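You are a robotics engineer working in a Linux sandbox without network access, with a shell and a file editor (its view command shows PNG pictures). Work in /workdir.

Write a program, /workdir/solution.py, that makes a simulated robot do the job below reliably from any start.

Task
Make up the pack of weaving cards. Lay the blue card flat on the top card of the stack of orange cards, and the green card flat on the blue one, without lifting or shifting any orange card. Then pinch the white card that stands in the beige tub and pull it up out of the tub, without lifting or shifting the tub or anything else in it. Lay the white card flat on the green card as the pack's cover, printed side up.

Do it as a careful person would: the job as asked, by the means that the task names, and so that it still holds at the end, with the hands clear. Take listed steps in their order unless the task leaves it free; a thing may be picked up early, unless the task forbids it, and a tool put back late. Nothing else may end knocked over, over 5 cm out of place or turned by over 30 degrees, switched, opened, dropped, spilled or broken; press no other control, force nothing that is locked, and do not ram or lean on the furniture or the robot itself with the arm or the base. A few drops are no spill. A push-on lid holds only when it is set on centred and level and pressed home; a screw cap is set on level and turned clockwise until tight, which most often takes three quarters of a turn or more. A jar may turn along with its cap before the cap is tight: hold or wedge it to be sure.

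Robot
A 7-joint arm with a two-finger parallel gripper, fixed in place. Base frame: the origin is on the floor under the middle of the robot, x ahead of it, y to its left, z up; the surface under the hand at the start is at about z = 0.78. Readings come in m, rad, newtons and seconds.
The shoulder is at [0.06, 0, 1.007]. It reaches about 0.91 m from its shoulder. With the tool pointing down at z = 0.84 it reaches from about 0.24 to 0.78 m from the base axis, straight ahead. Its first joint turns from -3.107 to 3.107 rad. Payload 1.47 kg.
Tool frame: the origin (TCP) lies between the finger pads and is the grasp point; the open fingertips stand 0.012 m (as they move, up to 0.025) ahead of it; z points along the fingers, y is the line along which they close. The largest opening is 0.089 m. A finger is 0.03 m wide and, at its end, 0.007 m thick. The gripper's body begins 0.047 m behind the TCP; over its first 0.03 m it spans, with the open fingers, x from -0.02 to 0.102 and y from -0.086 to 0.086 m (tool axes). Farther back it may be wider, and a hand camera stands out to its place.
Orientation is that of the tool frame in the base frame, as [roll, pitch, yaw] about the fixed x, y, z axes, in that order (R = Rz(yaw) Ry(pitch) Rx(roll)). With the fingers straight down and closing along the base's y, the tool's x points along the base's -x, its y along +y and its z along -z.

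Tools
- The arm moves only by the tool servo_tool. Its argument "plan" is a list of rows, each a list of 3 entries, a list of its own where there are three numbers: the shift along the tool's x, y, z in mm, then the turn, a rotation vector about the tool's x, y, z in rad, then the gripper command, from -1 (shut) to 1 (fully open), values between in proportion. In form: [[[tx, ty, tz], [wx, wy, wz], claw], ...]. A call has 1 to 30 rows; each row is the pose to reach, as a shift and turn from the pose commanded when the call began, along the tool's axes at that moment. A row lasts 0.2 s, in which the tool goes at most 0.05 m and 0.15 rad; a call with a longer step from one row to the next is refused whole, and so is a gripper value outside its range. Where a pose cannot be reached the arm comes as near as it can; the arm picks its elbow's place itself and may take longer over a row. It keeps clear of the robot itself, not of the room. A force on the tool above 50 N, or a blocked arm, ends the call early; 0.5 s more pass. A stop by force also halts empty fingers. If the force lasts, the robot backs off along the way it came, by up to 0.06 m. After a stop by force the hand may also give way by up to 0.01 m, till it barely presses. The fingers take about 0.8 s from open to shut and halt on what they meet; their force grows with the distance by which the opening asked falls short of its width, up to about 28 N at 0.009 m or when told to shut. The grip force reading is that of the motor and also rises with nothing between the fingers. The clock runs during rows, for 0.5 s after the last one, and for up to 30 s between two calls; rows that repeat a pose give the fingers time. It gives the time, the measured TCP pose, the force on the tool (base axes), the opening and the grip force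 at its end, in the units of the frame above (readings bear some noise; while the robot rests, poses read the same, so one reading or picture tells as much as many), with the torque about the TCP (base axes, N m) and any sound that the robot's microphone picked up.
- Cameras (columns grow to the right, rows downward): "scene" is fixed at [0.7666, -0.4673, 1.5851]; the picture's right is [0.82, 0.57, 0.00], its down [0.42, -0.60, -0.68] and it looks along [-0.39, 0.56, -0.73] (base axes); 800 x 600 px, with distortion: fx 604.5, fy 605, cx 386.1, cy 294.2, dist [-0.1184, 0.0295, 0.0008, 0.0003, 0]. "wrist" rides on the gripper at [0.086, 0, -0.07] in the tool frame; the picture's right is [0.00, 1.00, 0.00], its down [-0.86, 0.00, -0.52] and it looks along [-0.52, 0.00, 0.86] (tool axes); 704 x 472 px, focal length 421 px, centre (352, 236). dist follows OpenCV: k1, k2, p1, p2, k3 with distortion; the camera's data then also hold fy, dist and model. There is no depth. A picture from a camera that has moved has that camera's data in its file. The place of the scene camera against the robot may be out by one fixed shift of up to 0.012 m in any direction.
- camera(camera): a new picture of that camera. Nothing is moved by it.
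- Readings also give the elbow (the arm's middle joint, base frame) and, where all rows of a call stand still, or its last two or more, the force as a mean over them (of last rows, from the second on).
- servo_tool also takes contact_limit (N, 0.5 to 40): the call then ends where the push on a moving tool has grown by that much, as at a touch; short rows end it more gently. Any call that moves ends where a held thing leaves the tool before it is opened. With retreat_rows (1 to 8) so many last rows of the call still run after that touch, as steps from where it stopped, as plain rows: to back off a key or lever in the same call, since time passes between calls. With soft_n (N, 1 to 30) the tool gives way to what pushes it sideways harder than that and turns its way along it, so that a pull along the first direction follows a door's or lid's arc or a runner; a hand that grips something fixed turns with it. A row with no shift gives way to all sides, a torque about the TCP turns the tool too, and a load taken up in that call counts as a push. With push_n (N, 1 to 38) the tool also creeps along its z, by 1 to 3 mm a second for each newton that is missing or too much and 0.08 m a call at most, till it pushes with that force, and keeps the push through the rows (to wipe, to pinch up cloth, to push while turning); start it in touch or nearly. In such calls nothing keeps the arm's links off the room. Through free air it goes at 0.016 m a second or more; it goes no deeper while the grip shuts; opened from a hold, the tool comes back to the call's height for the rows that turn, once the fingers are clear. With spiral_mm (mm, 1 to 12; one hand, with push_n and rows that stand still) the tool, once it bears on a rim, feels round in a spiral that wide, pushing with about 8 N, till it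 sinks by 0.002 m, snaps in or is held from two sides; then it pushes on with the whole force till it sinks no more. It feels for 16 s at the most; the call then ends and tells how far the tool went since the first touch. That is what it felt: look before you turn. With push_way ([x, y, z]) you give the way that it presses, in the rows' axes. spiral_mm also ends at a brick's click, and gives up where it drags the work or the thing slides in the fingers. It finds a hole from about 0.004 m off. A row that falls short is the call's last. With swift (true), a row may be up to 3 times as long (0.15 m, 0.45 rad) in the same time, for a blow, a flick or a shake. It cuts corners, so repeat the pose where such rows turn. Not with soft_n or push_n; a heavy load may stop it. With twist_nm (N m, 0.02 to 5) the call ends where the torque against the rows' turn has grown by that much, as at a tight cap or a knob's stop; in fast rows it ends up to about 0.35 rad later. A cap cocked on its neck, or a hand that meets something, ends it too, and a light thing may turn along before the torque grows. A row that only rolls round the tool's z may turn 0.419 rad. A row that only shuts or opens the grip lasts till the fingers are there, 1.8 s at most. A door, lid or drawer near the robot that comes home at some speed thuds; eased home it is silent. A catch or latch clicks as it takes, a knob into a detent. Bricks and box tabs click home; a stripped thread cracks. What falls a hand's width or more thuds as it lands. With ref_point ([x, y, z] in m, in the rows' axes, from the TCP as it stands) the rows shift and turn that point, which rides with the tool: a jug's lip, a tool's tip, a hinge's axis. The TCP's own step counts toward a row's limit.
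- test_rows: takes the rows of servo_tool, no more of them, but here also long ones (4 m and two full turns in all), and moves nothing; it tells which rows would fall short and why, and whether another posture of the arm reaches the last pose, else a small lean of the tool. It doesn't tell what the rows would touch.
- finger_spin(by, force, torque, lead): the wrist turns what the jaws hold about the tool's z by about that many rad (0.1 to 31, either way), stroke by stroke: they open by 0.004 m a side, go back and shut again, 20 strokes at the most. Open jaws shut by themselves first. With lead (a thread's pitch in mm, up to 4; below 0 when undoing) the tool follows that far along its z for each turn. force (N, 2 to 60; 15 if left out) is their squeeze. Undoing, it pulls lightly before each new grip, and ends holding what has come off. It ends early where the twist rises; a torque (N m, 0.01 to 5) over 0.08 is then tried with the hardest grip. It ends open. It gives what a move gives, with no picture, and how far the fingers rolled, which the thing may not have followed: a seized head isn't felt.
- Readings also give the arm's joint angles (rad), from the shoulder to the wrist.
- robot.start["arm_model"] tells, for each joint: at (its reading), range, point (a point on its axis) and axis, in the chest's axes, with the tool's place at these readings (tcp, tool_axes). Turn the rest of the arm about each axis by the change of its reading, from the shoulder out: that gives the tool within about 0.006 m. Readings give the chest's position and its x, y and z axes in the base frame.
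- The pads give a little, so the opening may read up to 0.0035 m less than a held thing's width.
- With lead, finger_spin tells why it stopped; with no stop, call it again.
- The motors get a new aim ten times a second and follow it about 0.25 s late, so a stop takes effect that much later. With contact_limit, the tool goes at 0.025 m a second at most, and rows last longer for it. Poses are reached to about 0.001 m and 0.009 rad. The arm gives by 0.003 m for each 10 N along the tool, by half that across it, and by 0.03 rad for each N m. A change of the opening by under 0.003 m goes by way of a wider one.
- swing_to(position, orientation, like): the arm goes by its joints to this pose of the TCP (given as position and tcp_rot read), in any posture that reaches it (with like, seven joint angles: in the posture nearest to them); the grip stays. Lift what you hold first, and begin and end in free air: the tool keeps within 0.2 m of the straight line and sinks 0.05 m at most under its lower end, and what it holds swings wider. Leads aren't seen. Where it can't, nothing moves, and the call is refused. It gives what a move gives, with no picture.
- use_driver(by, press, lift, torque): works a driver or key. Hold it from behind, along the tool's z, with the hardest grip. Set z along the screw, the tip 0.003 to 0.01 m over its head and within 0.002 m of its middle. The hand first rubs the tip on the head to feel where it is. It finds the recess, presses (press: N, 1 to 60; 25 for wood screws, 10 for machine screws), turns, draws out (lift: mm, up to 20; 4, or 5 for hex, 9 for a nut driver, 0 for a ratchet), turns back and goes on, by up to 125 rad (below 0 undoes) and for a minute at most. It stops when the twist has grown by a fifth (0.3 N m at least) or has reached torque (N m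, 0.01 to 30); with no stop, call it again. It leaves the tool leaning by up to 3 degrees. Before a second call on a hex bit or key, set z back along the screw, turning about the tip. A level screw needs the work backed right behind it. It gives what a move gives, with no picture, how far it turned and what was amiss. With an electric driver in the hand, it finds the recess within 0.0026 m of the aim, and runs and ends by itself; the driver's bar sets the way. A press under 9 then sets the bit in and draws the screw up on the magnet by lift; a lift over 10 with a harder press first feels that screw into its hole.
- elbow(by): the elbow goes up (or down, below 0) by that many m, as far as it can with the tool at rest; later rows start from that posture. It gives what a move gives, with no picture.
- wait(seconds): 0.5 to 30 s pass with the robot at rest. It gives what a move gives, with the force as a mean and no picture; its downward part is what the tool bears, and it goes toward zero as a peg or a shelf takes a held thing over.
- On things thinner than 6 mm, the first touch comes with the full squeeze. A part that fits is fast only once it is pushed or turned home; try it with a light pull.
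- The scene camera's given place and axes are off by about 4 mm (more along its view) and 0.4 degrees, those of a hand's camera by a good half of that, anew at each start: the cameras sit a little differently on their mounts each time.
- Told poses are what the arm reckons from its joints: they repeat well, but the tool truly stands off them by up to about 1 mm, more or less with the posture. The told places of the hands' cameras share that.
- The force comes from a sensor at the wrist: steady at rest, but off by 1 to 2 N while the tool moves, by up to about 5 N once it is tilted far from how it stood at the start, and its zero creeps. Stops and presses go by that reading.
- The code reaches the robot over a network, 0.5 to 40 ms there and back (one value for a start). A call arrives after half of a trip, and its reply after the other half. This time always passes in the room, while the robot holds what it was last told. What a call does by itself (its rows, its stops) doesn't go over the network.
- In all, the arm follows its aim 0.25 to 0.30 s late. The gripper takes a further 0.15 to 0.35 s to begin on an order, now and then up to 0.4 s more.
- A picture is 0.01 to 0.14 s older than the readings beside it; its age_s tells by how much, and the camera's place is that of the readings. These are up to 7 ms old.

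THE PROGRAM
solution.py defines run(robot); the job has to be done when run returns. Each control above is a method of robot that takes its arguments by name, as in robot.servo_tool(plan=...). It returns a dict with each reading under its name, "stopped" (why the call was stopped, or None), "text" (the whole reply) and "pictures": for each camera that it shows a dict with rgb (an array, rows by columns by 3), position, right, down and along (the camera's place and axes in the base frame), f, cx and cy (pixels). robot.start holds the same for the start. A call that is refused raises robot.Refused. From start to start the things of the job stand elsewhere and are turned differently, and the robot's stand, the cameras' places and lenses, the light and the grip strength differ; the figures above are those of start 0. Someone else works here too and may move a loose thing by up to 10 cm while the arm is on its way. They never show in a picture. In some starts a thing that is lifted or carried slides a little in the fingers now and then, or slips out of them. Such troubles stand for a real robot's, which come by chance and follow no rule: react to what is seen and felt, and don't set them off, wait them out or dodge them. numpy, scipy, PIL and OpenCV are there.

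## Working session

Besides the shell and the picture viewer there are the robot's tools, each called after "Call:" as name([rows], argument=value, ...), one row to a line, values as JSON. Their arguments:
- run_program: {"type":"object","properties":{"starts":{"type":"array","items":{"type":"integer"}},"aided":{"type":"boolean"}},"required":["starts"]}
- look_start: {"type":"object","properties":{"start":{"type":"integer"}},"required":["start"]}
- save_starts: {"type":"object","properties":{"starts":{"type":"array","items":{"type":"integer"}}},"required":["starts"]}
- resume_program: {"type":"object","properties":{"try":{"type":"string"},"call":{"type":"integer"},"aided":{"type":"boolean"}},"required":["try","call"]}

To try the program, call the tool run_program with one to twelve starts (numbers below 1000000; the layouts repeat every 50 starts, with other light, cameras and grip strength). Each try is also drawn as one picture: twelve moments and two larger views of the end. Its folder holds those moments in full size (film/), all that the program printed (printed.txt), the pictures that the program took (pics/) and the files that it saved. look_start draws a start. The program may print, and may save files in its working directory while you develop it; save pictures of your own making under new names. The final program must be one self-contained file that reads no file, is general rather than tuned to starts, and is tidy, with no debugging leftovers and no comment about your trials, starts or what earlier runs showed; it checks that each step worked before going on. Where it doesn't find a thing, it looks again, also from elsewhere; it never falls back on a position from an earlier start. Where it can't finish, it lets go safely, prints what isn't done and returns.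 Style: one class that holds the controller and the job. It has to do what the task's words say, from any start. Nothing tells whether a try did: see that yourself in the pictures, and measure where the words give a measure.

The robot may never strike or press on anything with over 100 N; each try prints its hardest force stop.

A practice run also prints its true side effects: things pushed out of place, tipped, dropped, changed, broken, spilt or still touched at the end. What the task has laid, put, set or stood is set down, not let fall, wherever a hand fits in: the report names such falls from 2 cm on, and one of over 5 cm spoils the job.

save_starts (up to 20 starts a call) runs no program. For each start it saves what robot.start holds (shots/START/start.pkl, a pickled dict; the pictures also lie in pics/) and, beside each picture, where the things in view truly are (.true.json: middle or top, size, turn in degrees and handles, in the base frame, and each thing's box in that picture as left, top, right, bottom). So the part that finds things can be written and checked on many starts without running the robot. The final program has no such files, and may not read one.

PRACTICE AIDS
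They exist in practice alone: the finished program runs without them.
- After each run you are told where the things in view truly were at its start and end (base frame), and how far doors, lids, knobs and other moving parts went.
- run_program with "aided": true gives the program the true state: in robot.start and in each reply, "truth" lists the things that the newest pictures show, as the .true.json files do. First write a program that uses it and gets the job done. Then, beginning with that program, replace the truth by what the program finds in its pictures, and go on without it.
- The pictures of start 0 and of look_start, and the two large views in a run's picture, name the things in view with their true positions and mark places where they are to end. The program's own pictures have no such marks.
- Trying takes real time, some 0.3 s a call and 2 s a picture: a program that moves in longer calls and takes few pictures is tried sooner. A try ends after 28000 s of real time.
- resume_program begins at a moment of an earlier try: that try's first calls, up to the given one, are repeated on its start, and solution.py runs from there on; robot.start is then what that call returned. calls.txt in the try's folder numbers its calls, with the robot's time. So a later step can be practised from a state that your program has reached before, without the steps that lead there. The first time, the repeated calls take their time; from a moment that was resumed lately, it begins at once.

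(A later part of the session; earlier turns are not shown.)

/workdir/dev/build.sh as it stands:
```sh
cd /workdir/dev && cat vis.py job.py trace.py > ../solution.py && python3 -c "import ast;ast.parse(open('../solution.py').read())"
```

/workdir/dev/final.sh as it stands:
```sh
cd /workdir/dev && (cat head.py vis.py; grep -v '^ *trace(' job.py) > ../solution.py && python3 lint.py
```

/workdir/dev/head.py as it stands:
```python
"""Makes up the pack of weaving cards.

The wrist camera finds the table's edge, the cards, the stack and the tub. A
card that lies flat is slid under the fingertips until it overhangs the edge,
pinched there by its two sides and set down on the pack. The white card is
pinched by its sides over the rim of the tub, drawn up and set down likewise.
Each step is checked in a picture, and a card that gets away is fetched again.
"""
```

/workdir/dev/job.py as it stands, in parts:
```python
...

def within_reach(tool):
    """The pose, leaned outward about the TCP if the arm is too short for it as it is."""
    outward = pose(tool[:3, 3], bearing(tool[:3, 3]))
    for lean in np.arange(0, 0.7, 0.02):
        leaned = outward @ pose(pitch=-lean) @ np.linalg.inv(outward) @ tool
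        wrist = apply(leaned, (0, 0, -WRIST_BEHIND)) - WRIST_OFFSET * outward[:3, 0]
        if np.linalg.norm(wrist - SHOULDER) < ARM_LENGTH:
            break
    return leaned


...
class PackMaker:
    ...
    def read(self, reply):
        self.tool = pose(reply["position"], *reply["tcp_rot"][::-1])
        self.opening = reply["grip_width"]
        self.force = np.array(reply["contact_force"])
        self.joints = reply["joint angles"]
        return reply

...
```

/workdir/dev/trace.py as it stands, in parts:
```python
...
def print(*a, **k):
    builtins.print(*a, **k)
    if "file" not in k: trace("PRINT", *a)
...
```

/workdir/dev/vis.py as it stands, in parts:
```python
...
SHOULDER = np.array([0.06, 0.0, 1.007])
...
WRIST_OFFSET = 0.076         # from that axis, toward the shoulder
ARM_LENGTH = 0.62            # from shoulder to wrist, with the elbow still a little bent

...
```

```bash
cd /workdir/dev; python3 - <<'E'
import re
for f in ("vis.py","job.py"):
    s=open(f).read()
    if "ARM_LENGTH = " in s:
        line=[l for l in s.split("\n") if l.startswith("ARM_LENGTH = ")][0]
        s=s.replace(line, line+"\nARM_FOLDED = 0.142           # the same, with the elbow nearly at its stop")
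    if "def within_reach" in s:
        s=s.replace('"""The pose, leaned outward about the TCP if the arm is too short for it as it is."""','"""The pose, leaned about the TCP if it is too far or too near for the arm as it is."""')
        s=s.replace("for lean in np.arange(0, 0.7, 0.02):","for lean in sorted(0.02 * np.arange(-15, 35), key=abs):")
        s=s.replace("if np.linalg.norm(wrist - SHOULDER) < ARM_LENGTH:","if ARM_FOLDED < np.linalg.norm(wrist - SHOULDER) < ARM_LENGTH:")
    open(f,"w").write(s)
E
grep -n "ARM_FOLDED" *.py | grep -v clean; grep -n -A10 "def within_reach" job.py vis.py; sh build.sh
# how near did the wrist come to the shoulder in earlier traced runs, and with which elbow angle?
cd /workdir; python3 - <<'E'
import glob,re,ast,numpy as np
rows=[]
for f in glob.glob("runs/0[45]*/joints.txt"):
    for l in open(f):
        m=re.findall(r"\[.*?\]",l)
        p,j=ast.literal_eval(m[0]),ast.literal_eval(m[1])
        if j[3]>3.0: rows.append((j[3],f.split("/")[1],p))
rows.sort(reverse=True)
seen=set()
for r in rows:
    if r[1] not in seen: seen.add(r[1]); print(r)
E
```

```text
job.py:33:        if ARM_FOLDED < np.linalg.norm(wrist - SHOULDER) < ARM_LENGTH:
vis.py:24:ARM_FOLDED = 0.142           # the same, with the elbow nearly at its stop
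job.py:27:def within_reach(tool):
job.py-28-    """The pose, leaned about the TCP if it is too far or too near for the arm as it is."""
job.py-29-    outward = pose(tool[:3, 3], bearing(tool[:3, 3]))
job.py-30-    for lean in sorted(0.02 * np.arange(-15, 35), key=abs):
job.py-31-        leaned = outward @ pose(pitch=-lean) @ np.linalg.inv(outward) @ tool
job.py-32-        wrist = apply(leaned, (0, 0, -WRIST_BEHIND)) - WRIST_OFFSET * outward[:3, 0]
job.py-33-        if ARM_FOLDED < np.linalg.norm(wrist - SHOULDER) < ARM_LENGTH:
job.py-34-            break
job.py-35-    return leaned
job.py-36-
job.py-37-
(3.161, '053_start113', [0.2461, 0.0311, 0.8225])
(3.161, '048_start74', [0.2695, 0.1738, 0.8394])
(3.142, '050_start89', [0.2644, 0.0372, 0.8057])
(3.051, '050_start87', [0.2962, -0.013, 0.8055])
(3.026, '046_start71', [0.3143, 0.1065, 0.8981])
```

Call:
run_program(starts=[163])

```text
start 163: the program ran to its end; ended at 252 s after 180 calls; force stops 0; side effects: none; picture: runs/054_start163/film.png
truly, at the start (base frame, m): blue card blank middle [0.449, 0.342, 0.78], turned -136.0 degrees; weaving card middle [0.699, 0.221, 0.789], turned -83.0 degrees; green card blank middle [0.245, 0.031, 0.78], turned 95.0 degrees; pasteboard stock card middle [0.431, -0.144, 0.845], turned -147.0 degrees; waste tub middle [0.409, -0.159, 0.828], turned 123.0 degrees; bead box lid middle [0.621, 0.073, 0.805], turned to -0.0 degrees (shut 0.0, open 170.0); red bead box middle [0.621, 0.07, 0.792], turned -91.0 degrees; threading chart middle [0.583, 0.27, 0.78], its own corners [[0.527, 0.36, 0.78], [0.521, 0.184, 0.78], [0.639, 0.18, 0.78], [0.645, 0.356, 0.78]], 100% lying open; brass bead bangle middle [0.409, -0.159, 0.787], turned 123.0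 degrees; weaving card middle [0.699, 0.221, 0.789], turned -83.0 degrees; weaving card middle [0.699, 0.222, 0.788], turned -83.0 degrees; weaving card middle [0.7, 0.221, 0.787], turned -84.0 degrees; weaving card middle [0.7, 0.221, 0.786], turned -83.0 degrees; weaving card middle [0.7, 0.22, 0.785], turned -84.0 degrees; weaving card middle [0.701, 0.22, 0.784], turned -83.0 degrees; weaving card middle [0.702, 0.22, 0.783], turned -80.0 degrees
truly, at the end (base frame, m): pasteboard stock card middle [0.698, 0.221, 0.792], turned 7.0 degrees; waste tub middle [0.409, -0.159, 0.828], turned 123.0 degrees; brass bead bangle middle [0.409, -0.159, 0.787], turned 123.0 degrees; bead box lid middle [0.621, 0.073, 0.805], turned to -0.0 degrees (shut 0.0, open 170.0); red bead box middle [0.621, 0.07, 0.792], turned -91.0 degrees; bead scale middle [0.69, -0.32, 0.789], turned -90.0 degrees; measuring jug middle [0.76, -0.178, 0.852], turned 180.0 degrees; black bead bag middle [0.73, 0.015, 0.786], turned -90.0 degrees; gold bugle bead bag middle [0.73, 0.066, 0.783], turned -90.0 degrees
truly, parts that move: bead box lid turns from 0 (shut) to 170 (open) degrees: -0 at the start, -0 to -0 on the way, -0 at the end; bead scale tare button slides from 0 (shut) to 2 (open) mm: -0 at the start, -0 to -0 on the way, -0 at the end
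The pack is made up: blue, green and the white cover.
```

```bash
cd /workdir; d=runs/054_start163; awk '$1>88' $d/trace.txt | cut -c1-250 | head -40; awk '$1>92 && $1<125' $d/joints.txt | cut -c1-200
```

```text
93 green at [0.245 0.031 0.782] inset 25.0 skew -5.6 berth [0.26 0.37] table 0.7807 overlap 0.00 room 207
98 still green 1.00
107 green at [0.287 0.104 0.782] inset 66.9 skew -1.1 berth [0.26 0.37] table 0.7807 overlap 0.00 room 137
112 still green 1.00
121 green at [0.318 0.196 0.782] inset 97.4 skew 0.3 berth [0.26 0.37] table 0.7807 overlap 0.00 room 46
126 still green 1.00
136 green at [0.327 0.287 0.782] inset 105.3 skew 1.8 berth [0.26 0.37] table 0.7807 overlap 0.00 room 16
141 still green 1.00
148 green at [0.304 0.323 0.782] inset 82.7 skew 1.3 berth [0.26 0.37] table 0.7807 overlap 0.00 room 24
153 still green 1.00
162 green at [0.244 0.361 0.782] inset 21.9 skew 1.7 berth [0.26 0.37] table 0.7807 overlap 0.00 room 61
166 still green 1.00
171 green at [0.231 0.361 0.782] inset 10.4 skew 0.4 berth [0.26 0.37] table 0.7807 overlap 0.00 room 64
175 still green 1.00
179 green at [0.229 0.361 0.782] inset 7.7 skew 0.4 berth [0.26 0.37] table 0.7807 overlap 0.00 room 65
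185 before pinch [ 0.052 -0.1    0.   ] q 1.00
190 pinch 0.0580 of 0.0584 [ 0.1 -0.3 -0.5]
192 hold [ 0.537 -0.523  0.182] [ 0.095 -1.985 -0.183] q 1.00 w 0.0580
197 hold [-0.009 -0.044 -0.044] [ 0.15  -0.206  0.02 ] q 1.00 w 0.0580
197 dip 9.0 lacking -0.4
198 hold [0.097 0.056 0.054] [-0.327  0.239 -0.12 ] q 1.00 w 0.0580
198 dip 9.0 lacking -0.4
200 down [-0.333 -0.26  -0.284] [ 0.  -0.7 -1.2] [0.009, 0.613, 0.346, 1.841, -0.841, 0.342, 0.878]
205 on pack top blue None
205 laid green [(array([-0.438, -0.329,  0.   ]), 0, 1.0)]
210 tub [0.89]
210 cover [ 0.432 -0.144  0.848] [-146.603   59.915] q 1.00 True
217 cover close [ 0.431 -0.145  0.846] q 1.00 59.81822030351405 True
222 pinch 0.0760 of 0.0764 [-0.1 -0.2 -0.7]
227 hold [ 0.724 -0.375 -1.024] [-1.581  1.395  0.331] q 1.00 w 0.0760
230 hold [-0.038  0.181  0.024] [-0.81  -0.034  0.026] q 1.00 w 0.0760
236 hold [ 0.065  0.015 -2.818] [0.246 2.927 0.049] q 1.00 w 0.0760
236 dip 2.0 lacking -0.1
237 hold [ 0.031 -0.02   0.077] [0.061 0.116 0.036] q 1.00 w 0.0760
237 dip 2.5 lacking -0.7
239 down [0.15  0.405 0.942] [ 0.5 -0.4 -0.7] [0.14, 0.539, 0.162, 1.922, -2.094, 0.171, 2.185]
244 on pack top green None
244 laid white [(array([-0.657,  0.466,  0.   ]), 0, 1.0)]
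248 PRINT The pack is made up: blue, green and the white cover.
93.1 [0.2436, 0.0309, 0.901] [0.157, -1.1, 0.009, 3.002, 0.01, 1.244, 0.045] [-0.1741, -0.0359, 1.187] [0.1, 0.0, 0.2] 0.02 0.1
94.4 [0.2461, 0.0318, 0.8264] [0.157, -0.836, 0.019, 3.119, 0.016, 0.92, 0.051] [-0.1199, -0.0281, 1.2421] [-0.2, 1.0, -0.1] 0.02 0.1
95.7 [0.245, 0.0313, 0.8117] [0.157, -0.785, 0.021, 3.147, 0.016, 0.84, 0.052] [-0.1081, -0.0261, 1.2511] [-0.2, 0.3, 0.4] 0.02 0.1
97.9 [0.2463, 0.0315, 0.8065] [0.155, -0.756, 0.01, 3.152, 0.017, 0.798, 0.04] [-0.101, -0.025, 1.2561] [-2.0, 0.3, 8.7] 0.02 0.2
104.4 [0.2903, 0.1112, 0.8066] [0.286, -0.394, 0.183, 2.939, 0.147, 0.649, 0.339] [-0.0048, -0.0089, 1.2968] [0.2, -2.9, 8.0] 0.0203 0.9
106.0 [0.2895, 0.1106, 0.816] [0.288, -0.436, 0.175, 2.93, 0.148, 0.698, 0.33] [-0.0161, -0.013, 1.294] [-0.4, 0.0, -0.1] 0.02 0.1
107.1 [0.2892, 0.111, 0.9014] [0.283, -0.672, 0.148, 2.801, 0.127, 1.061, 0.333] [-0.078, -0.0321, 1.269] [0.2, 0.2, -0.2] 0.02 0.1
108.6 [0.2871, 0.1036, 0.8248] [0.318, -0.536, 0.134, 2.981, 0.11, 0.702, 0.18] [-0.0421, -0.026, 1.286] [-0.4, -0.2, -0.1] 0.02 0.1
109.9 [0.2875, 0.1037, 0.8101] [0.319, -0.48, 0.138, 3.002, 0.112, 0.616, 0.173] [-0.027, -0.021, 1.2912] [-0.8, 0.2, 0.2] 0.02 0.0
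112.0 [0.2885, 0.1044, 0.806] [0.319, -0.457, 0.14, 3.004, 0.112, 0.59, 0.173] [-0.0211, -0.019, 1.2929] [-2.6, -1.0, 10.2] 0.02 0.7
118.6 [0.3191, 0.2168, 0.8058] [0.375, -0.126, 0.333, 2.71, 0.072, 0.555, 0.489] [0.065, 0.0209, 1.304] [-1.1, -3.2, 8.8] 0.0203 2.0
120.2 [0.3192, 0.217, 0.8155] [0.382, -0.159, 0.328, 2.707, 0.094, 0.586, 0.469] [0.0561, 0.0169, 1.3038] [-0.1, 0.1, -0.1] 0.02 0.1
121.3 [0.3192, 0.2168, 0.9009] [0.398, -0.38, 0.291, 2.604, 0.138, 0.904, 0.426] [-0.0029, -0.0099, 1.2981] [0.1, 0.2, 0.0] 0.02 0.1
122.7 [0.3182, 0.1964, 0.8254] [0.398, -0.236, 0.269, 2.742, 0.096, 0.63, 0.255] [0.0369, 0.0049, 1.3039] [0.0, 0.4, 0.0] 0.02 0.0
124.2 [0.3182, 0.1953, 0.8107] [0.396, -0.19, 0.267, 2.759, 0.098, 0.565, 0.239] [0.0489, 0.0112, 1.3038] [0.0, 0.3, 0.1] 0.02 0.1
```

```bash
cd /workdir/dev; sed -i 's/^ARM_FOLDED = 0.142           #/ARM_FOLDED = 0.15            #/' vis.py; grep -n ARM_FOLDED vis.py; sh final.sh
```

```text
24:ARM_FOLDED = 0.15            # the same, with the elbow nearly at its stop
1232 lines
```

Call:
run_program(starts=[213])

```text
start 213: the program ran to its end; ended at 271 s after 185 calls; force stops 0; side effects: none; picture: runs/055_start213/film.png
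truly, at the start (base frame, m): blue card blank middle [0.449, 0.342, 0.78], turned -136.0 degrees; weaving card middle [0.699, 0.221, 0.789], turned -83.0 degrees; green card blank middle [0.245, 0.031, 0.78], turned 95.0 degrees; pasteboard stock card middle [0.431, -0.144, 0.845], turned -147.0 degrees; waste tub middle [0.409, -0.159, 0.828], turned 123.0 degrees; bead box lid middle [0.621, 0.073, 0.805], turned to -0.0 degrees (shut 0.0, open 170.0); red bead box middle [0.621, 0.07, 0.792], turned -91.0 degrees; brass bead bangle middle [0.409, -0.159, 0.787], turned 123.0 degrees; threading chart middle [0.583, 0.27, 0.78], its own corners [[0.527, 0.36, 0.78], [0.521, 0.184, 0.78], [0.639, 0.18, 0.78], [0.645, 0.356, 0.78]], 100% lying open
truly, at the end (base frame, m): pasteboard stock card middle [0.698, 0.222, 0.792], turned 6.0 degrees; waste tub middle [0.409, -0.159, 0.828], turned 123.0 degrees; threading chart middle [0.583, 0.27, 0.78], its own corners [[0.527, 0.36, 0.78], [0.521, 0.184, 0.78], [0.639, 0.18, 0.78], [0.645, 0.356, 0.78]], 100% lying open; bead box lid middle [0.621, 0.073, 0.805], turned to -0.0 degrees (shut 0.0, open 170.0); clear seed bead bag middle [0.732, 0.132, 0.783], turned -90.0 degrees; red bead box middle [0.621, 0.07, 0.792], turned -91.0 degrees; drop spindle middle [0.72, 0.429, 0.796], turned -13.0 degrees; old shell piece bag middle [0.736, 0.323, 0.786], turned -90.0 degrees; green bead bag middle [0.805, 0.229, 0.786], turned -90.0 degrees; amber bead bag middle [0.808, 0.176, 0.786], turned -90.0 degrees; gold bugle bead bag middle [0.73, 0.066, 0.783], turned -90.0 degrees; lace bobbin bag middle [0.629, 0.417, 0.789], turned -90.0 degrees; shell disc bag middle [0.821, 0.094, 0.784], turned -90.0 degrees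; bag of spare bags middle [0.809, 0.359, 0.782], turned -90.0 degrees; dark seed bead bag middle [0.84, 0.324, 0.783], turned -90.0 degrees; old card packet middle [0.744, 0.416, 0.782], turned -90.0 degrees
truly, parts that move: bead box lid turns from 0 (shut) to 170 (open) degrees: -0 at the start, -0 to -0 on the way, -0 at the end; bead scale tare button slides from 0 (shut) to 2 (open) mm: -0 at the start, -0 to -0 on the way, -0 at the end
The pack is made up: blue, green and the white cover.
```

Call:
run_program(starts=[139,118,119,120,121,122,123,124,125,126,127,128])

```text
start 139: the program ran to its end; ended at 219 s after 161 calls; force stops 0; side effects: none; picture: runs/056_start139/film.png
truly, at the start (base frame, m): blue card blank middle [0.352, 0.437, 0.78], turned -150.0 degrees; weaving card middle [0.699, 0.271, 0.789], turned -83.0 degrees; green card blank middle [0.263, 0.038, 0.78], turned -148.0 degrees; pasteboard stock card middle [0.365, 0.098, 0.845], turned -12.0 degrees; waste tub middle [0.391, 0.092, 0.828], turned -102.0 degrees; brass bead bangle middle [0.391, 0.092, 0.787], turned -102.0 degrees; bead box lid middle [0.621, 0.123, 0.805], turned to -0.0 degrees (shut 0.0, open 170.0); red bead box middle [0.621, 0.12, 0.792], turned -91.0 degrees
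truly, at the end (base frame, m): pasteboard stock card middle [0.698, 0.271, 0.792], turned 7.0 degrees; waste tub middle [0.391, 0.092, 0.828], turned -102.0 degrees; threading chart middle [0.583, 0.32, 0.78], its own corners [[0.527, 0.41, 0.78], [0.521, 0.235, 0.78], [0.639, 0.23, 0.78], [0.645, 0.406, 0.78]], 100% lying open; bead box lid middle [0.621, 0.123, 0.805], turned to -0.0 degrees (shut 0.0, open 170.0); clear seed bead bag middle [0.732, 0.182, 0.783], turned -90.0 degrees; drop spindle middle [0.72, 0.479, 0.796], turned -13.0 degrees; red bead box middle [0.621, 0.12, 0.792], turned -91.0 degrees; old shell piece bag middle [0.736, 0.373, 0.786], turned -90.0 degrees; green bead bag middle [0.805, 0.279, 0.786], turned -90.0 degrees; amber bead bag middle [0.807, 0.226, 0.786], turned -90.0 degrees; gold bugle bead bag middle [0.73, 0.116, 0.783], turned -90.0 degrees; lace bobbin bag middle [0.629, 0.467, 0.789], turned -90.0 degrees; shell disc bag middle [0.821, 0.144, 0.784], turned -90.0 degrees; bag of spare bags middle [0.809, 0.409, 0.782], turned -90.0 degrees; dark seed bead bag middle [0.84, 0.374, 0.783], turned -90.0 degrees; old card packet middle [0.744, 0.466, 0.782], turned -90.0 degrees
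truly, parts that move: bead box lid turns from 0 (shut) to 170 (open) degrees: -0 at the start, -0 to -0 on the way, -0 at the end; bead scale tare button slides from 0 (shut) to 2 (open) mm: -0 at the start, -0 to -0 on the way, -0 at the end
The pack is made up: blue, green and the white cover.

start 118: the program ran to its end; ended at 222 s after 160 calls; force stops 0; side effects: none; picture: runs/056_start118/film.png
truly, at the start (base frame, m): blue card blank middle [0.461, 0.47, 0.78], turned 87.0 degrees; weaving card middle [0.749, 0.221, 0.789], turned -83.0 degrees; green card blank middle [0.534, 0.156, 0.78], turned 88.0 degrees; pasteboard stock card middle [0.397, -0.199, 0.845], turned -12.0 degrees; waste tub middle [0.423, -0.204, 0.828], turned -102.0 degrees; brass bead bangle middle [0.423, -0.204, 0.787], turned -102.0 degrees; bead box lid middle [0.671, 0.073, 0.805], turned to -0.0 degrees (shut 0.0, open 170.0); red bead box middle [0.671, 0.07, 0.792], turned -91.0 degrees; threading chart middle [0.633, 0.27, 0.78], its own corners [[0.577, 0.36, 0.78], [0.571, 0.184, 0.78], [0.689, 0.18, 0.78], [0.695, 0.356, 0.78]], 100% lying open
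truly, at the end (base frame, m): pasteboard stock card middle [0.749, 0.221, 0.792], turned 7.0 degrees; waste tub middle [0.423, -0.204, 0.828], turned -102.0 degrees; threading chart middle [0.633, 0.27, 0.78], its own corners [[0.577, 0.36, 0.78], [0.571, 0.184, 0.78], [0.689, 0.18, 0.78], [0.695, 0.356, 0.78]], 100% lying open; bead box lid middle [0.671, 0.073, 0.805], turned to -0.0 degrees (shut 0.0, open 170.0); clear seed bead bag middle [0.782, 0.132, 0.783], turned -90.0 degrees; drop spindle middle [0.77, 0.429, 0.796], turned -13.0 degrees; old shell piece bag middle [0.786, 0.323, 0.786], turned -90.0 degrees; red bead box middle [0.671, 0.07, 0.792], turned -91.0 degrees; green bead bag middle [0.855, 0.229, 0.786], turned -90.0 degrees; amber bead bag middle [0.858, 0.176, 0.786], turned -90.0 degrees; gold bugle bead bag middle [0.78, 0.066, 0.783], turned -90.0 degrees; lace bobbin bag middle [0.679, 0.417, 0.789], turned -90.0 degrees; shell disc bag middle [0.871, 0.094, 0.784], turned -90.0 degrees; bag of spare bags middle [0.859, 0.359, 0.782], turned -90.0 degrees; dark seed bead bag middle [0.89, 0.324, 0.783], turned -90.0 degrees; old card packet middle [0.794, 0.416, 0.782], turned -90.0 degrees
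truly, parts that move: bead box lid turns from 0 (shut) to 170 (open) degrees: -0 at the start, -0 to -0 on the way, -0 at the end; bead scale tare button slides from 0 (shut) to 2 (open) mm: -0 at the start, -0 to -0 on the way, -0 at the end
The pack is made up: blue, green and the white cover.

start 119: the program ran to its end; ended at 309 s after 229 calls; force stops 0; side effects: none; picture: runs/056_start119/film.png
truly, at the start (base frame, m): blue card blank middle [0.276, 0.362, 0.78], turned -29.0 degrees; weaving card middle [0.699, 0.221, 0.789], turned -83.0 degrees; green card blank middle [0.356, 0.012, 0.78], turned -59.0 degrees; pasteboard stock card middle [0.302, -0.14, 0.845], turned 150.0 degrees; waste tub middle [0.279, -0.126, 0.828], turned 60.0 degrees; threading chart middle [0.583, 0.27, 0.78], its own corners [[0.527, 0.36, 0.78], [0.521, 0.184, 0.78], [0.639, 0.18, 0.78], [0.645, 0.356, 0.78]], 100% lying open; bead box lid middle [0.621, 0.073, 0.805], turned to -0.0 degrees (shut 0.0, open 170.0); red bead box middle [0.621, 0.07, 0.792], turned -91.0 degrees; weaving card middle [0.699, 0.222, 0.788], turned -83.0 degrees; weaving card middle [0.7, 0.22, 0.785], turned -84.0 degrees; weaving card middle [0.701, 0.22, 0.784], turned -83.0 degrees; weaving card middle [0.702, 0.22, 0.783], turned -80.0 degrees; weaving card middle [0.703, 0.219, 0.781], turned -77.0 degrees; weaving card middle [0.703, 0.219, 0.78], turned -73.0 degrees; lace bobbin bag middle [0.629, 0.417, 0.789], turned -90.0 degrees; drop spindle middle [0.72, 0.429, 0.796], turned -13.0 degrees
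truly, at the end (base frame, m): pasteboard stock card middle [0.699, 0.221, 0.792], turned 7.0 degrees; waste tub middle [0.279, -0.126, 0.828], turned 60.0 degrees; weaving card middle [0.703, 0.219, 0.781], turned -77.0 degrees; threading chart middle [0.583, 0.27, 0.78], its own corners [[0.527, 0.36, 0.78], [0.521, 0.184, 0.78], [0.639, 0.18, 0.78], [0.645, 0.356, 0.78]], 100% lying open; bead box lid middle [0.621, 0.073, 0.805], turned to -0.0 degrees (shut 0.0, open 170.0); clear seed bead bag middle [0.732, 0.132, 0.783], turned -90.0 degrees; red bead box middle [0.621, 0.07, 0.792], turned -91.0 degrees; drop spindle middle [0.72, 0.429, 0.796], turned -13.0 degrees; old shell piece bag middle [0.736, 0.323, 0.786], turned -90.0 degrees; green bead bag middle [0.805, 0.229, 0.786], turned -90.0 degrees; amber bead bag middle [0.808, 0.176, 0.786], turned -90.0 degrees; gold bugle bead bag middle [0.73, 0.066, 0.783], turned -90.0 degrees; lace bobbin bag middle [0.629, 0.417, 0.789], turned -90.0 degrees; shell disc bag middle [0.821, 0.094, 0.784], turned -90.0 degrees; bag of spare bags middle [0.809, 0.359, 0.782], turned -90.0 degrees; dark seed bead bag middle [0.84, 0.324, 0.783], turned -90.0 degrees
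truly, parts that move: bead box lid turns from 0 (shut) to 170 (open) degrees: -0 at the start, -0 to -0 on the way, -0 at the end; bead scale tare button slides from 0 (shut) to 2 (open) mm: -0 at the start, -0 to -0 on the way, -0 at the end
The blue card: the card has left the fingers.
The pack is made up: blue, green and the white cover.

start 120: the program ran to its end; ended at 219 s after 158 calls; force stops 0; side effects: none; picture: runs/056_start120/film.png
truly, at the start (base frame, m): blue card blank middle [0.351, 0.455, 0.78], turned -128.0 degrees; weaving card middle [0.799, 0.221, 0.789], turned -83.0 degrees; green card blank middle [0.392, 0.012, 0.78], turned -17.0 degrees; pasteboard stock card middle [0.526, 0.013, 0.845], turned -33.0 degrees; waste tub middle [0.548, -0.002, 0.828], turned -124.0 degrees; brass bead bangle middle [0.548, -0.002, 0.787], turned -124.0 degrees; blue bead jar lid middle [0.4, -0.51, 0.837], turned -90.0 degrees; bead dish middle [0.55, -0.47, 0.796], turned -90.0 degrees; blue bead jar middle [0.4, -0.51, 0.81], turned -90.0 degrees
truly, at the end (base frame, m): pasteboard stock card middle [0.799, 0.22, 0.792], turned 7.0 degrees; waste tub middle [0.548, -0.002, 0.828], turned -124.0 degrees; threading chart middle [0.683, 0.27, 0.78], its own corners [[0.627, 0.36, 0.78], [0.621, 0.184, 0.78], [0.739, 0.18, 0.78], [0.745, 0.356, 0.78]], 100% lying open; bead box lid middle [0.721, 0.073, 0.805], turned to -0.0 degrees (shut 0.0, open 170.0); clear seed bead bag middle [0.832, 0.132, 0.783], turned -90.0 degrees; drop spindle middle [0.82, 0.429, 0.796], turned -13.0 degrees; old shell piece bag middle [0.836, 0.323, 0.786], turned -90.0 degrees; red bead box middle [0.721, 0.07, 0.792],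 turned -91.0 degrees; green bead bag middle [0.905, 0.229, 0.786], turned -90.0 degrees; amber bead bag middle [0.908, 0.176, 0.786], turned -90.0 degrees; gold bugle bead bag middle [0.83, 0.066, 0.783], turned -90.0 degrees; lace bobbin bag middle [0.729, 0.417, 0.789], turned -90.0 degrees; shell disc bag middle [0.921, 0.094, 0.784], turned -90.0 degrees; bag of spare bags middle [0.909, 0.359, 0.782], turned -90.0 degrees; dark seed bead bag middle [0.94, 0.324, 0.783], turned -90.0 degrees; old card packet middle [0.844, 0.416, 0.782], turned -90.0 degrees
truly, parts that move: bead box lid turns from 0 (shut) to 170 (open) degrees: -0 at the start, -0 to -0 on the way, -0 at the end
The pack is made up: blue, green and the white cover.

start 121: the program ran to its end; ended at 215 s after 159 calls; force stops 0; side effects: none; picture: runs/056_start121/film.png
truly, at the start (base frame, m): blue card blank middle [0.295, 0.463, 0.78], turned -8.0 degrees; weaving card middle [0.699, 0.271, 0.789], turned -83.0 degrees; green card blank middle [0.455, 0.21, 0.78], turned -120.0 degrees; pasteboard stock card middle [0.298, 0.104, 0.845], turned -173.0 degrees; waste tub middle [0.272, 0.101, 0.828], turned 97.0 degrees; brass bead bangle middle [0.272, 0.101, 0.787], turned 97.0 degrees; threading chart middle [0.583, 0.32, 0.78], its own corners [[0.527, 0.41, 0.78], [0.521, 0.235, 0.78], [0.639, 0.23, 0.78], [0.645, 0.406, 0.78]], 100% lying open
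truly, at the end (base frame, m): pasteboard stock card middle [0.699, 0.27, 0.792], turned 7.0 degrees; waste tub middle [0.272, 0.101, 0.828], turned 97.0 degrees; threading chart middle [0.583, 0.32, 0.78], its own corners [[0.527, 0.41, 0.78], [0.521, 0.235, 0.78], [0.639, 0.23, 0.78], [0.645, 0.406, 0.78]], 100% lying open; bead box lid middle [0.621, 0.123, 0.805], turned to -0.0 degrees (shut 0.0, open 170.0); clear seed bead bag middle [0.732, 0.182, 0.783], turned -90.0 degrees; red bead box middle [0.621, 0.12, 0.792], turned -91.0 degrees; drop spindle middle [0.72, 0.479, 0.796], turned -13.0 degrees; old shell piece bag middle [0.736, 0.373, 0.786], turned -90.0 degrees; green bead bag middle [0.805, 0.279, 0.786], turned -90.0 degrees; amber bead bag middle [0.807, 0.226, 0.786], turned -90.0 degrees; gold bugle bead bag middle [0.73, 0.116, 0.783], turned -90.0 degrees; lace bobbin bag middle [0.629, 0.467, 0.789], turned -90.0 degrees; shell disc bag middle [0.821, 0.144, 0.784], turned -90.0 degrees; bag of spare bags middle [0.809, 0.409, 0.782], turned -90.0 degrees; dark seed bead bag middle [0.84, 0.374, 0.783], turned -90.0 degrees; black bead bag middle [0.73, 0.065, 0.786], turned -90.0 degrees
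truly, parts that move: bead scale tare button slides from 0 (shut) to 2 (open) mm: -0 at the start, -0 to -0 on the way, -0 at the end; bead box lid turns from 0 (shut) to 170 (open) degrees: -0 at the start, -0 to -0 on the way, -0 at the end
The white card: it is not to be seen in the tub.
The pack is made up: blue, green and the white cover.

start 122: the program ran to its end; ended at 216 s after 158 calls; force stops 0; side effects: none; picture: runs/056_start122/film.png
truly, at the start (base frame, m): blue card blank middle [0.498, 0.235, 0.78], turned -71.0 degrees; weaving card middle [0.799, 0.271, 0.789], turned -83.0 degrees; green card blank middle [0.364, 0.017, 0.78], turned 116.0 degrees; pasteboard stock card middle [0.516, -0.091, 0.845], turned -99.0 degrees; waste tub middle [0.512, -0.117, 0.828], turned 171.0 degrees; threading chart middle [0.683, 0.32, 0.78], its own corners [[0.627, 0.41, 0.78], [0.621, 0.234, 0.78], [0.739, 0.23, 0.78], [0.745, 0.406, 0.78]], 100% lying open; bead box lid middle [0.721, 0.123, 0.805], turned to -0.0 degrees (shut 0.0, open 170.0); red bead box middle [0.721, 0.12, 0.792], turned -91.0 degrees
truly, at the end (base frame, m): pasteboard stock card middle [0.799, 0.27, 0.792], turned 7.0 degrees; waste tub middle [0.512, -0.117, 0.828], turned 171.0 degrees; threading chart middle [0.683, 0.32, 0.78], its own corners [[0.627, 0.41, 0.78], [0.621, 0.234, 0.78], [0.739, 0.23, 0.78], [0.745, 0.406, 0.78]], 100% lying open; bead box lid middle [0.721, 0.123, 0.805], turned to -0.0 degrees (shut 0.0, open 170.0); clear seed bead bag middle [0.832, 0.182, 0.783], turned -90.0 degrees; drop spindle middle [0.82, 0.479, 0.796], turned -13.0 degrees; red bead box middle [0.721, 0.12, 0.792], turned -91.0 degrees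; old shell piece bag middle [0.836, 0.373, 0.786], turned -90.0 degrees; green bead bag middle [0.905, 0.279, 0.786], turned -90.0 degrees; amber bead bag middle [0.908, 0.226, 0.786], turned -90.0 degrees; gold bugle bead bag middle [0.83, 0.116, 0.783], turned -90.0 degrees; lace bobbin bag middle [0.729, 0.467, 0.789], turned -90.0 degrees; shell disc bag middle [0.921, 0.144, 0.784], turned -90.0 degrees; bag of spare bags middle [0.909, 0.409, 0.782], turned -90.0 degrees; dark seed bead bag middle [0.94, 0.374, 0.783], turned -90.0 degrees; old card packet middle [0.844, 0.466, 0.782], turned -90.0 degrees
truly, parts that move: bead box lid turns from 0 (shut) to 170 (open) degrees: -0 at the start, -0 to -0 on the way, -0 at the end; bead scale tare button slides from 0 (shut) to 2 (open) mm: -0 at the start, -0 to -0 on the way, -0 at the end
The pack is made up: blue, green and the white cover.

start 123: the program ran to its end; ended at 191 s after 142 calls; force stops 0; side effects: none; picture: runs/056_start123/film.png
truly, at the start (base frame, m): blue card blank middle [0.356, 0.423, 0.78], turned -161.0 degrees; weaving card middle [0.749, 0.271, 0.789], turned -83.0 degrees; green card blank middle [0.397, 0.174, 0.78], turned -51.0 degrees; pasteboard stock card middle [0.5, 0.023, 0.845], turned -114.0 degrees; waste tub middle [0.489, -0.001, 0.828], turned 156.0 degrees; threading chart middle [0.633, 0.32, 0.78], its own corners [[0.577, 0.41, 0.78], [0.571, 0.234, 0.78], [0.689, 0.23, 0.78], [0.695, 0.406, 0.78]], 100% lying open
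truly, at the end (base frame, m): pasteboard stock card middle [0.748, 0.271, 0.792], turned 7.0 degrees; waste tub middle [0.489, -0.001, 0.828], turned 156.0 degrees; weaving card middle [0.752, 0.27, 0.783], turned -80.0 degrees; weaving card middle [0.753, 0.269, 0.781], turned -77.0 degrees; threading chart middle [0.633, 0.32, 0.78], its own corners [[0.577, 0.41, 0.78], [0.571, 0.234, 0.78], [0.689, 0.23, 0.78], [0.695, 0.406, 0.78]], 100% lying open; bead box lid middle [0.671, 0.123, 0.805], turned to -0.0 degrees (shut 0.0, open 170.0); clear seed bead bag middle [0.782, 0.182, 0.783], turned -90.0 degrees; drop spindle middle [0.77, 0.479, 0.796], turned -13.0 degrees; red bead box middle [0.671, 0.12, 0.792], turned -91.0 degrees; old shell piece bag middle [0.786, 0.373, 0.786], turned -90.0 degrees; green bead bag middle [0.855, 0.279, 0.786], turned -90.0 degrees; amber bead bag middle [0.858, 0.226, 0.786], turned -90.0 degrees; gold bugle bead bag middle [0.78, 0.116, 0.783], turned -90.0 degrees; lace bobbin bag middle [0.679, 0.467, 0.789], turned -90.0 degrees; shell disc bag middle [0.871, 0.144, 0.784], turned -90.0 degrees; bag of spare bags middle [0.859, 0.409, 0.782], turned -90.0 degrees
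truly, parts that move: bead box lid turns from 0 (shut) to 170 (open) degrees: -0 at the start, -0 to -0 on the way, -0 at the end
The pack is made up: blue, green and the white cover.

start 124: the program ran to its end; ended at 205 s after 150 calls; force stops 0; side effects: none; picture: runs/056_start124/film.png
truly, at the start (base frame, m): blue card blank middle [0.277, 0.249, 0.78], turned -53.0 degrees; weaving card middle [0.699, 0.221, 0.789], turned -83.0 degrees; green card blank middle [0.33, 0.149, 0.78], turned -27.0 degrees; pasteboard stock card middle [0.348, -0.193, 0.845], turned -95.0 degrees; waste tub middle [0.346, -0.219, 0.828], turned 175.0 degrees; brass bead bangle middle [0.346, -0.219, 0.787], turned 175.0 degrees; bead box lid middle [0.621, 0.073, 0.805], turned to -0.0 degrees (shut 0.0, open 170.0); red bead box middle [0.621, 0.07, 0.792], turned -91.0 degrees; black bead bag middle [0.73, 0.015, 0.786], turned -90.0 degrees; measuring jug middle [0.76, -0.178, 0.852], turned 180.0 degrees
truly, at the end (base frame, m): pasteboard stock card middle [0.699, 0.22, 0.792], turned 7.0 degrees; threading chart middle [0.583, 0.27, 0.78], its own corners [[0.527, 0.36, 0.78], [0.521, 0.184, 0.78], [0.639, 0.18, 0.78], [0.645, 0.356, 0.78]], 100% lying open; bead box lid middle [0.621, 0.073, 0.805], turned to -0.0 degrees (shut 0.0, open 170.0); clear seed bead bag middle [0.732, 0.132, 0.783], turned -90.0 degrees; drop spindle middle [0.72, 0.429, 0.796], turned -13.0 degrees; old shell piece bag middle [0.736, 0.323, 0.786], turned -90.0 degrees; red bead box middle [0.621, 0.07, 0.792], turned -91.0 degrees; green bead bag middle [0.805, 0.229, 0.786], turned -90.0 degrees; amber bead bag middle [0.808, 0.176, 0.786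], turned -90.0 degrees; gold bugle bead bag middle [0.73, 0.066, 0.783], turned -90.0 degrees; lace bobbin bag middle [0.629, 0.417, 0.789], turned -90.0 degrees; shell disc bag middle [0.821, 0.094, 0.784], turned -90.0 degrees; bag of spare bags middle [0.809, 0.359, 0.782], turned -90.0 degrees; dark seed bead bag middle [0.84, 0.324, 0.783], turned -90.0 degrees; old card packet middle [0.744, 0.416, 0.782], turned -90.0 degrees; white mixed bead bag middle [0.873, 0.193, 0.785], turned -90.0 degrees
truly, parts that move: bead box lid turns from 0 (shut) to 170 (open) degrees: -0 at the start, -0 to -0 on the way, -0 at the end; bead scale tare button slides from 0 (shut) to 2 (open) mm: -0 at the start, -0 to -0 on the way, -0 at the end
The pack is made up: blue, green and the white cover.

start 125: the program ran to its end; ended at 221 s after 161 calls; force stops 0; side effects: none; picture: runs/056_start125/film.png
truly, at the start (base frame, m): blue card blank middle [0.53, 0.327, 0.78], turned -107.0 degrees; weaving card middle [0.749, 0.271, 0.789], turned -83.0 degrees; green card blank middle [0.405, 0.302, 0.78], turned -93.0 degrees; pasteboard stock card middle [0.461, -0.049, 0.845], turned -136.0 degrees; waste tub middle [0.442, -0.068, 0.828], turned 134.0 degrees; brass bead bangle middle [0.442, -0.068, 0.787], turned 134.0 degrees; bead box lid middle [0.671, 0.123, 0.805], turned to -0.0 degrees (shut 0.0, open 170.0); red bead box middle [0.671, 0.12, 0.792], turned -91.0 degrees; black bead bag middle [0.78, 0.065, 0.786], turned -90.0 degrees; gold bugle bead bag middle [0.78, 0.116, 0.783], turned -90.0 degrees; threading chart middle [0.633, 0.32, 0.78], its own corners [[0.577, 0.41, 0.78], [0.571, 0.234, 0.78], [0.689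, 0.23, 0.78], [0.695, 0.406, 0.78]], 100% lying open; clear seed bead bag middle [0.782, 0.182, 0.783], turned -90.0 degrees; measuring jug middle [0.81, -0.128, 0.852], turned 180.0 degrees; weaving card middle [0.749, 0.271, 0.789], turned -83.0 degrees; weaving card middle [0.749, 0.272, 0.788], turned -83.0 degrees; weaving card middle [0.751, 0.27, 0.784], turned -83.0 degrees
truly, at the end (base frame, m): pasteboard stock card middle [0.748, 0.271, 0.792], turned 7.0 degrees; waste tub middle [0.442, -0.068, 0.828], turned 134.0 degrees; threading chart middle [0.633, 0.32, 0.78], its own corners [[0.577, 0.41, 0.78], [0.571, 0.234, 0.78], [0.689, 0.23, 0.78], [0.695, 0.406, 0.78]], 100% lying open; bead box lid middle [0.671, 0.123, 0.805], turned to -0.0 degrees (shut 0.0, open 170.0); clear seed bead bag middle [0.782, 0.182, 0.783], turned -90.0 degrees; red bead box middle [0.671, 0.12, 0.792], turned -91.0 degrees; drop spindle middle [0.77, 0.479, 0.796], turned -13.0 degrees; old shell piece bag middle [0.786, 0.373, 0.786], turned -90.0 degrees; green bead bag middle [0.855, 0.279, 0.786], turned -90.0 degrees; amber bead bag middle [0.858, 0.226, 0.786], turned -90.0 degrees; gold bugle bead bag middle [0.78, 0.116, 0.783], turned -90.0 degrees; lace bobbin bag middle [0.679, 0.467, 0.789], turned -90.0 degrees; shell disc bag middle [0.871, 0.144, 0.784], turned -90.0 degrees; bag of spare bags middle [0.859, 0.409, 0.782], turned -90.0 degrees; dark seed bead bag middle [0.89, 0.374, 0.783], turned -90.0 degrees; black bead bag middle [0.78, 0.065, 0.786], turned -90.0 degrees
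truly, parts that move: bead box lid turns from 0 (shut) to 170 (open) degrees: -0 at the start, -0 to -0 on the way, -0 at the end; bead scale tare button slides from 0 (shut) to 2 (open) mm: -0 at the start, -0 to -0 on the way, -0 at the end
The pack is made up: blue, green and the white cover.

start 126: the program ran to its end; ended at 211 s after 149 calls; force stops 0; side effects: none; picture: runs/056_start126/film.png
truly, at the start (base frame, m): blue card blank middle [0.302, 0.594, 0.78], turned 50.0 degrees; weaving card middle [0.699, 0.321, 0.789], turned -83.0 degrees; green card blank middle [0.459, 0.363, 0.78], turned 99.0 degrees; pasteboard stock card middle [0.431, -0.004, 0.845], turned 139.0 degrees; waste tub middle [0.411, 0.014, 0.828], turned 49.0 degrees; brass bead bangle middle [0.411, 0.014, 0.787], turned 49.0 degrees; bead box lid middle [0.621, 0.173, 0.805], turned to -0.0 degrees (shut 0.0, open 170.0); red bead box middle [0.621, 0.17, 0.792], turned -91.0 degrees; threading chart middle [0.583, 0.37, 0.78], its own corners [[0.527, 0.46, 0.78], [0.521, 0.284, 0.78], [0.639, 0.28, 0.78], [0.645, 0.456, 0.78]], 100% lying open
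truly, at the end (base frame, m): pasteboard stock card middle [0.699, 0.321, 0.792], turned 6.0 degrees; waste tub middle [0.411, 0.014, 0.828], turned 49.0 degrees; threading chart middle [0.583, 0.37, 0.78], its own corners [[0.527, 0.46, 0.78], [0.521, 0.284, 0.78], [0.639, 0.28, 0.78], [0.645, 0.456, 0.78]], 100% lying open; bead box lid middle [0.621, 0.173, 0.805], turned to -0.0 degrees (shut 0.0, open 170.0); clear seed bead bag middle [0.732, 0.232, 0.783], turned -90.0 degrees; red bead box middle [0.621, 0.17, 0.792], turned -91.0 degrees; drop spindle middle [0.72, 0.529, 0.796], turned -13.0 degrees; old shell piece bag middle [0.736, 0.423, 0.786], turned -90.0 degrees; green bead bag middle [0.805, 0.329, 0.786], turned -90.0 degrees; amber bead bag middle [0.808, 0.276, 0.786], turned -90.0 degrees; gold bugle bead bag middle [0.73, 0.166, 0.783], turned -90.0 degrees; lace bobbin bag middle [0.629, 0.517, 0.789], turned -90.0 degrees; shell disc bag middle [0.821, 0.194, 0.784], turned -90.0 degrees; bag of spare bags middle [0.809, 0.459, 0.782], turned -90.0 degrees; dark seed bead bag middle [0.84, 0.424, 0.783], turned -90.0 degrees; old card packet middle [0.744, 0.516, 0.782], turned -90.0 degrees
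truly, parts that move: bead box lid turns from 0 (shut) to 170 (open) degrees: -0 at the start, -0 to -0 on the way, -0 at the end; bead scale tare button slides from 0 (shut) to 2 (open) mm: -0 at the start, -0 to -0 on the way, -0 at the end
The pack is made up: blue, green and the white cover.

start 127: the program ran to its end; ended at 216 s after 156 calls; force stops 0; side effects: none; picture: runs/056_start127/film.png
truly, at the start (base frame, m): blue card blank middle [0.563, 0.198, 0.78], turned -25.0 degrees; weaving card middle [0.799, 0.271, 0.789], turned -83.0 degrees; green card blank middle [0.434, 0.252, 0.78], turned -121.0 degrees; pasteboard stock card middle [0.555, -0.075, 0.845], turned 66.0 degrees; waste tub middle [0.566, -0.051, 0.828], turned -24.0 degrees; brass bead bangle middle [0.566, -0.051, 0.787], turned -24.0 degrees
truly, at the end (base frame, m): pasteboard stock card middle [0.799, 0.271, 0.792], turned 7.0 degrees; waste tub middle [0.566, -0.051, 0.828], turned -24.0 degrees; threading chart middle [0.683, 0.32, 0.78], its own corners [[0.627, 0.41, 0.78], [0.621, 0.234, 0.78], [0.739, 0.23, 0.78], [0.745, 0.406, 0.78]], 100% lying open; bead box lid middle [0.721, 0.123, 0.805], turned to -0.0 degrees (shut 0.0, open 170.0); clear seed bead bag middle [0.832, 0.182, 0.783], turned -90.0 degrees; drop spindle middle [0.82, 0.479, 0.796], turned -13.0 degrees; old shell piece bag middle [0.836, 0.373, 0.786], turned -90.0 degrees; red bead box middle [0.721, 0.12, 0.792], turned -91.0 degrees; green bead bag middle [0.905, 0.279, 0.786], turned -90.0 degrees; amber bead bag middle [0.908, 0.226, 0.786], turned -90.0 degrees; gold bugle bead bag middle [0.83, 0.116, 0.783], turned -90.0 degrees; lace bobbin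 bag middle [0.729, 0.467, 0.789], turned -90.0 degrees; shell disc bag middle [0.921, 0.144, 0.784], turned -90.0 degrees; bag of spare bags middle [0.909, 0.409, 0.782], turned -90.0 degrees; dark seed bead bag middle [0.94, 0.374, 0.783], turned -90.0 degrees; old card packet middle [0.844, 0.466, 0.782], turned -90.0 degrees
truly, parts that move: bead box lid turns from 0 (shut) to 170 (open) degrees: -0 at the start, -0 to -0 on the way, -0 at the end; bead scale tare button slides from 0 (shut) to 2 (open) mm: -0 at the start, -0 to -0 on the way, -0 at the end
The pack is made up: blue, green and the white cover.

start 128: the program ran to its end; ended at 200 s after 142 calls; force stops 0; side effects: none; picture: runs/056_start128/film.png
truly, at the start (base frame, m): blue card blank middle [0.468, 0.503, 0.78], turned 80.0 degrees; weaving card middle [0.749, 0.271, 0.789], turned -83.0 degrees; green card blank middle [0.495, 0.39, 0.78], turned -179.0 degrees; pasteboard stock card middle [0.369, -0.014, 0.845], turned 14.0 degrees; waste tub middle [0.395, -0.008, 0.828], turned -77.0 degrees; brass bead bangle middle [0.395, -0.008, 0.787], turned -77.0 degrees; bead box lid middle [0.671, 0.123, 0.805], turned to -0.0 degrees (shut 0.0, open 170.0)
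truly, at the end (base frame, m): pasteboard stock card middle [0.748, 0.272, 0.792], turned 7.0 degrees; waste tub middle [0.395, -0.008, 0.828], turned -77.0 degrees; threading chart middle [0.633, 0.32, 0.78], its own corners [[0.577, 0.41, 0.78], [0.571, 0.234, 0.78], [0.689, 0.23, 0.78], [0.695, 0.406, 0.78]], 100% lying open; bead box lid middle [0.671, 0.123, 0.805], turned to -0.0 degrees (shut 0.0, open 170.0); clear seed bead bag middle [0.782, 0.182, 0.783], turned -90.0 degrees; red bead box middle [0.671, 0.12, 0.792], turned -91.0 degrees; drop spindle middle [0.77, 0.479, 0.796], turned -13.0 degrees; old shell piece bag middle [0.786, 0.373, 0.786], turned -90.0 degrees; green bead bag middle [0.855, 0.279, 0.786], turned -90.0 degrees; amber bead bag middle [0.858, 0.226, 0.786], turned -90.0 degrees; gold bugle bead bag middle [0.78, 0.116, 0.783], turned -90.0 degrees; lace bobbin bag middle [0.679, 0.467, 0.789], turned -90.0 degrees; shell disc bag middle [0.871, 0.144, 0.784], turned -90.0 degrees; bag of spare bags middle [0.859, 0.409, 0.782], turned -90.0 degrees; dark seed bead bag middle [0.89, 0.374, 0.783], turned -90.0 degrees; old card packet middle [0.794, 0.466, 0.782], turned -90.0 degrees
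truly, parts that move: bead box lid turns from 0 (shut) to 170 (open) degrees: -0 at the start, -0 to -0 on the way, -0 at the end; bead scale tare button slides from 0 (shut) to 2 (open) mm: -0 at the start, -0 to -0 on the way, -0 at the end
The pack is made up: blue, green and the white cover.
```

```bash
cd /workdir; d=runs/056_start121; grep -n "" $d/calls.txt | tail -48 | cut -d: -f2- | tr '\n' ';'; echo; ls $d/pics/*wrist.png | tail -12; python3 - <<'E'
import glob,cv2,numpy as np
fs=sorted(glob.glob("/workdir/runs/056_start121/pics/*wrist.png"))[-12:-4]
ims=[cv2.putText(cv2.resize(cv2.imread(f),(469,315)),f[-13:-10],(5,25),0,0.8,(0,255,255),2) for f in fs]
ims+= [np.zeros_like(ims[0])]
cv2.imwrite("/workdir/dev/m121.png",np.vstack([np.hstack(ims[i:i+3]) for i in (0,3,6)]))
E
```

```text
112 151.1 s camera;113 152.2 s servo_tool;114 152.2 s camera;115 153.5 s servo_tool;116 155.0 s servo_tool;117 156.4 s servo_tool;118 157.7 s servo_tool;119 158.7 s servo_tool;120 158.7 s camera;121 160.3 s servo_tool;122 162.1 s swing_to;123 162.8 s servo_tool;124 162.8 s camera;125 164.6 s servo_tool;126 168.5 s swing_to;127 170.0 s servo_tool;128 170.8 s servo_tool;129 170.8 s camera;130 172.9 s servo_tool;131 173.9 s servo_tool;132 177.8 s swing_to;133 178.5 s servo_tool;134 178.5 s camera;135 180.2 s servo_tool;136 184.1 s swing_to;137 185.4 s servo_tool;138 186.2 s servo_tool;139 186.2 s camera;140 187.2 s servo_tool;141 189.0 s servo_tool;142 190.7 s servo_tool;143 192.2 s servo_tool;144 194.2 s servo_tool;145 194.2 s camera;146 195.0 s servo_tool;147 199.3 s swing_to;148 199.3 s camera;149 204.1 s servo_tool;150 204.1 s camera;151 205.2 s servo_tool;152 205.2 s camera;153 206.4 s servo_tool;154 208.2 s servo_tool;155 209.5 s servo_tool;156 210.8 s servo_tool;157 211.6 s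 servo_tool;158 211.6 s camera;159 215.3 s servo_tool;
runs/056_start121/pics/135_wrist.png
runs/056_start121/pics/137_wrist.png
runs/056_start121/pics/143_wrist.png
runs/056_start121/pics/148_wrist.png
runs/056_start121/pics/154_wrist.png
runs/056_start121/pics/159_wrist.png
runs/056_start121/pics/165_wrist.png
runs/056_start121/pics/172_wrist.png
runs/056_start121/pics/175_wrist.png
runs/056_start121/pics/178_wrist.png
runs/056_start121/pics/180_wrist.png
runs/056_start121/pics/186_wrist.png
```

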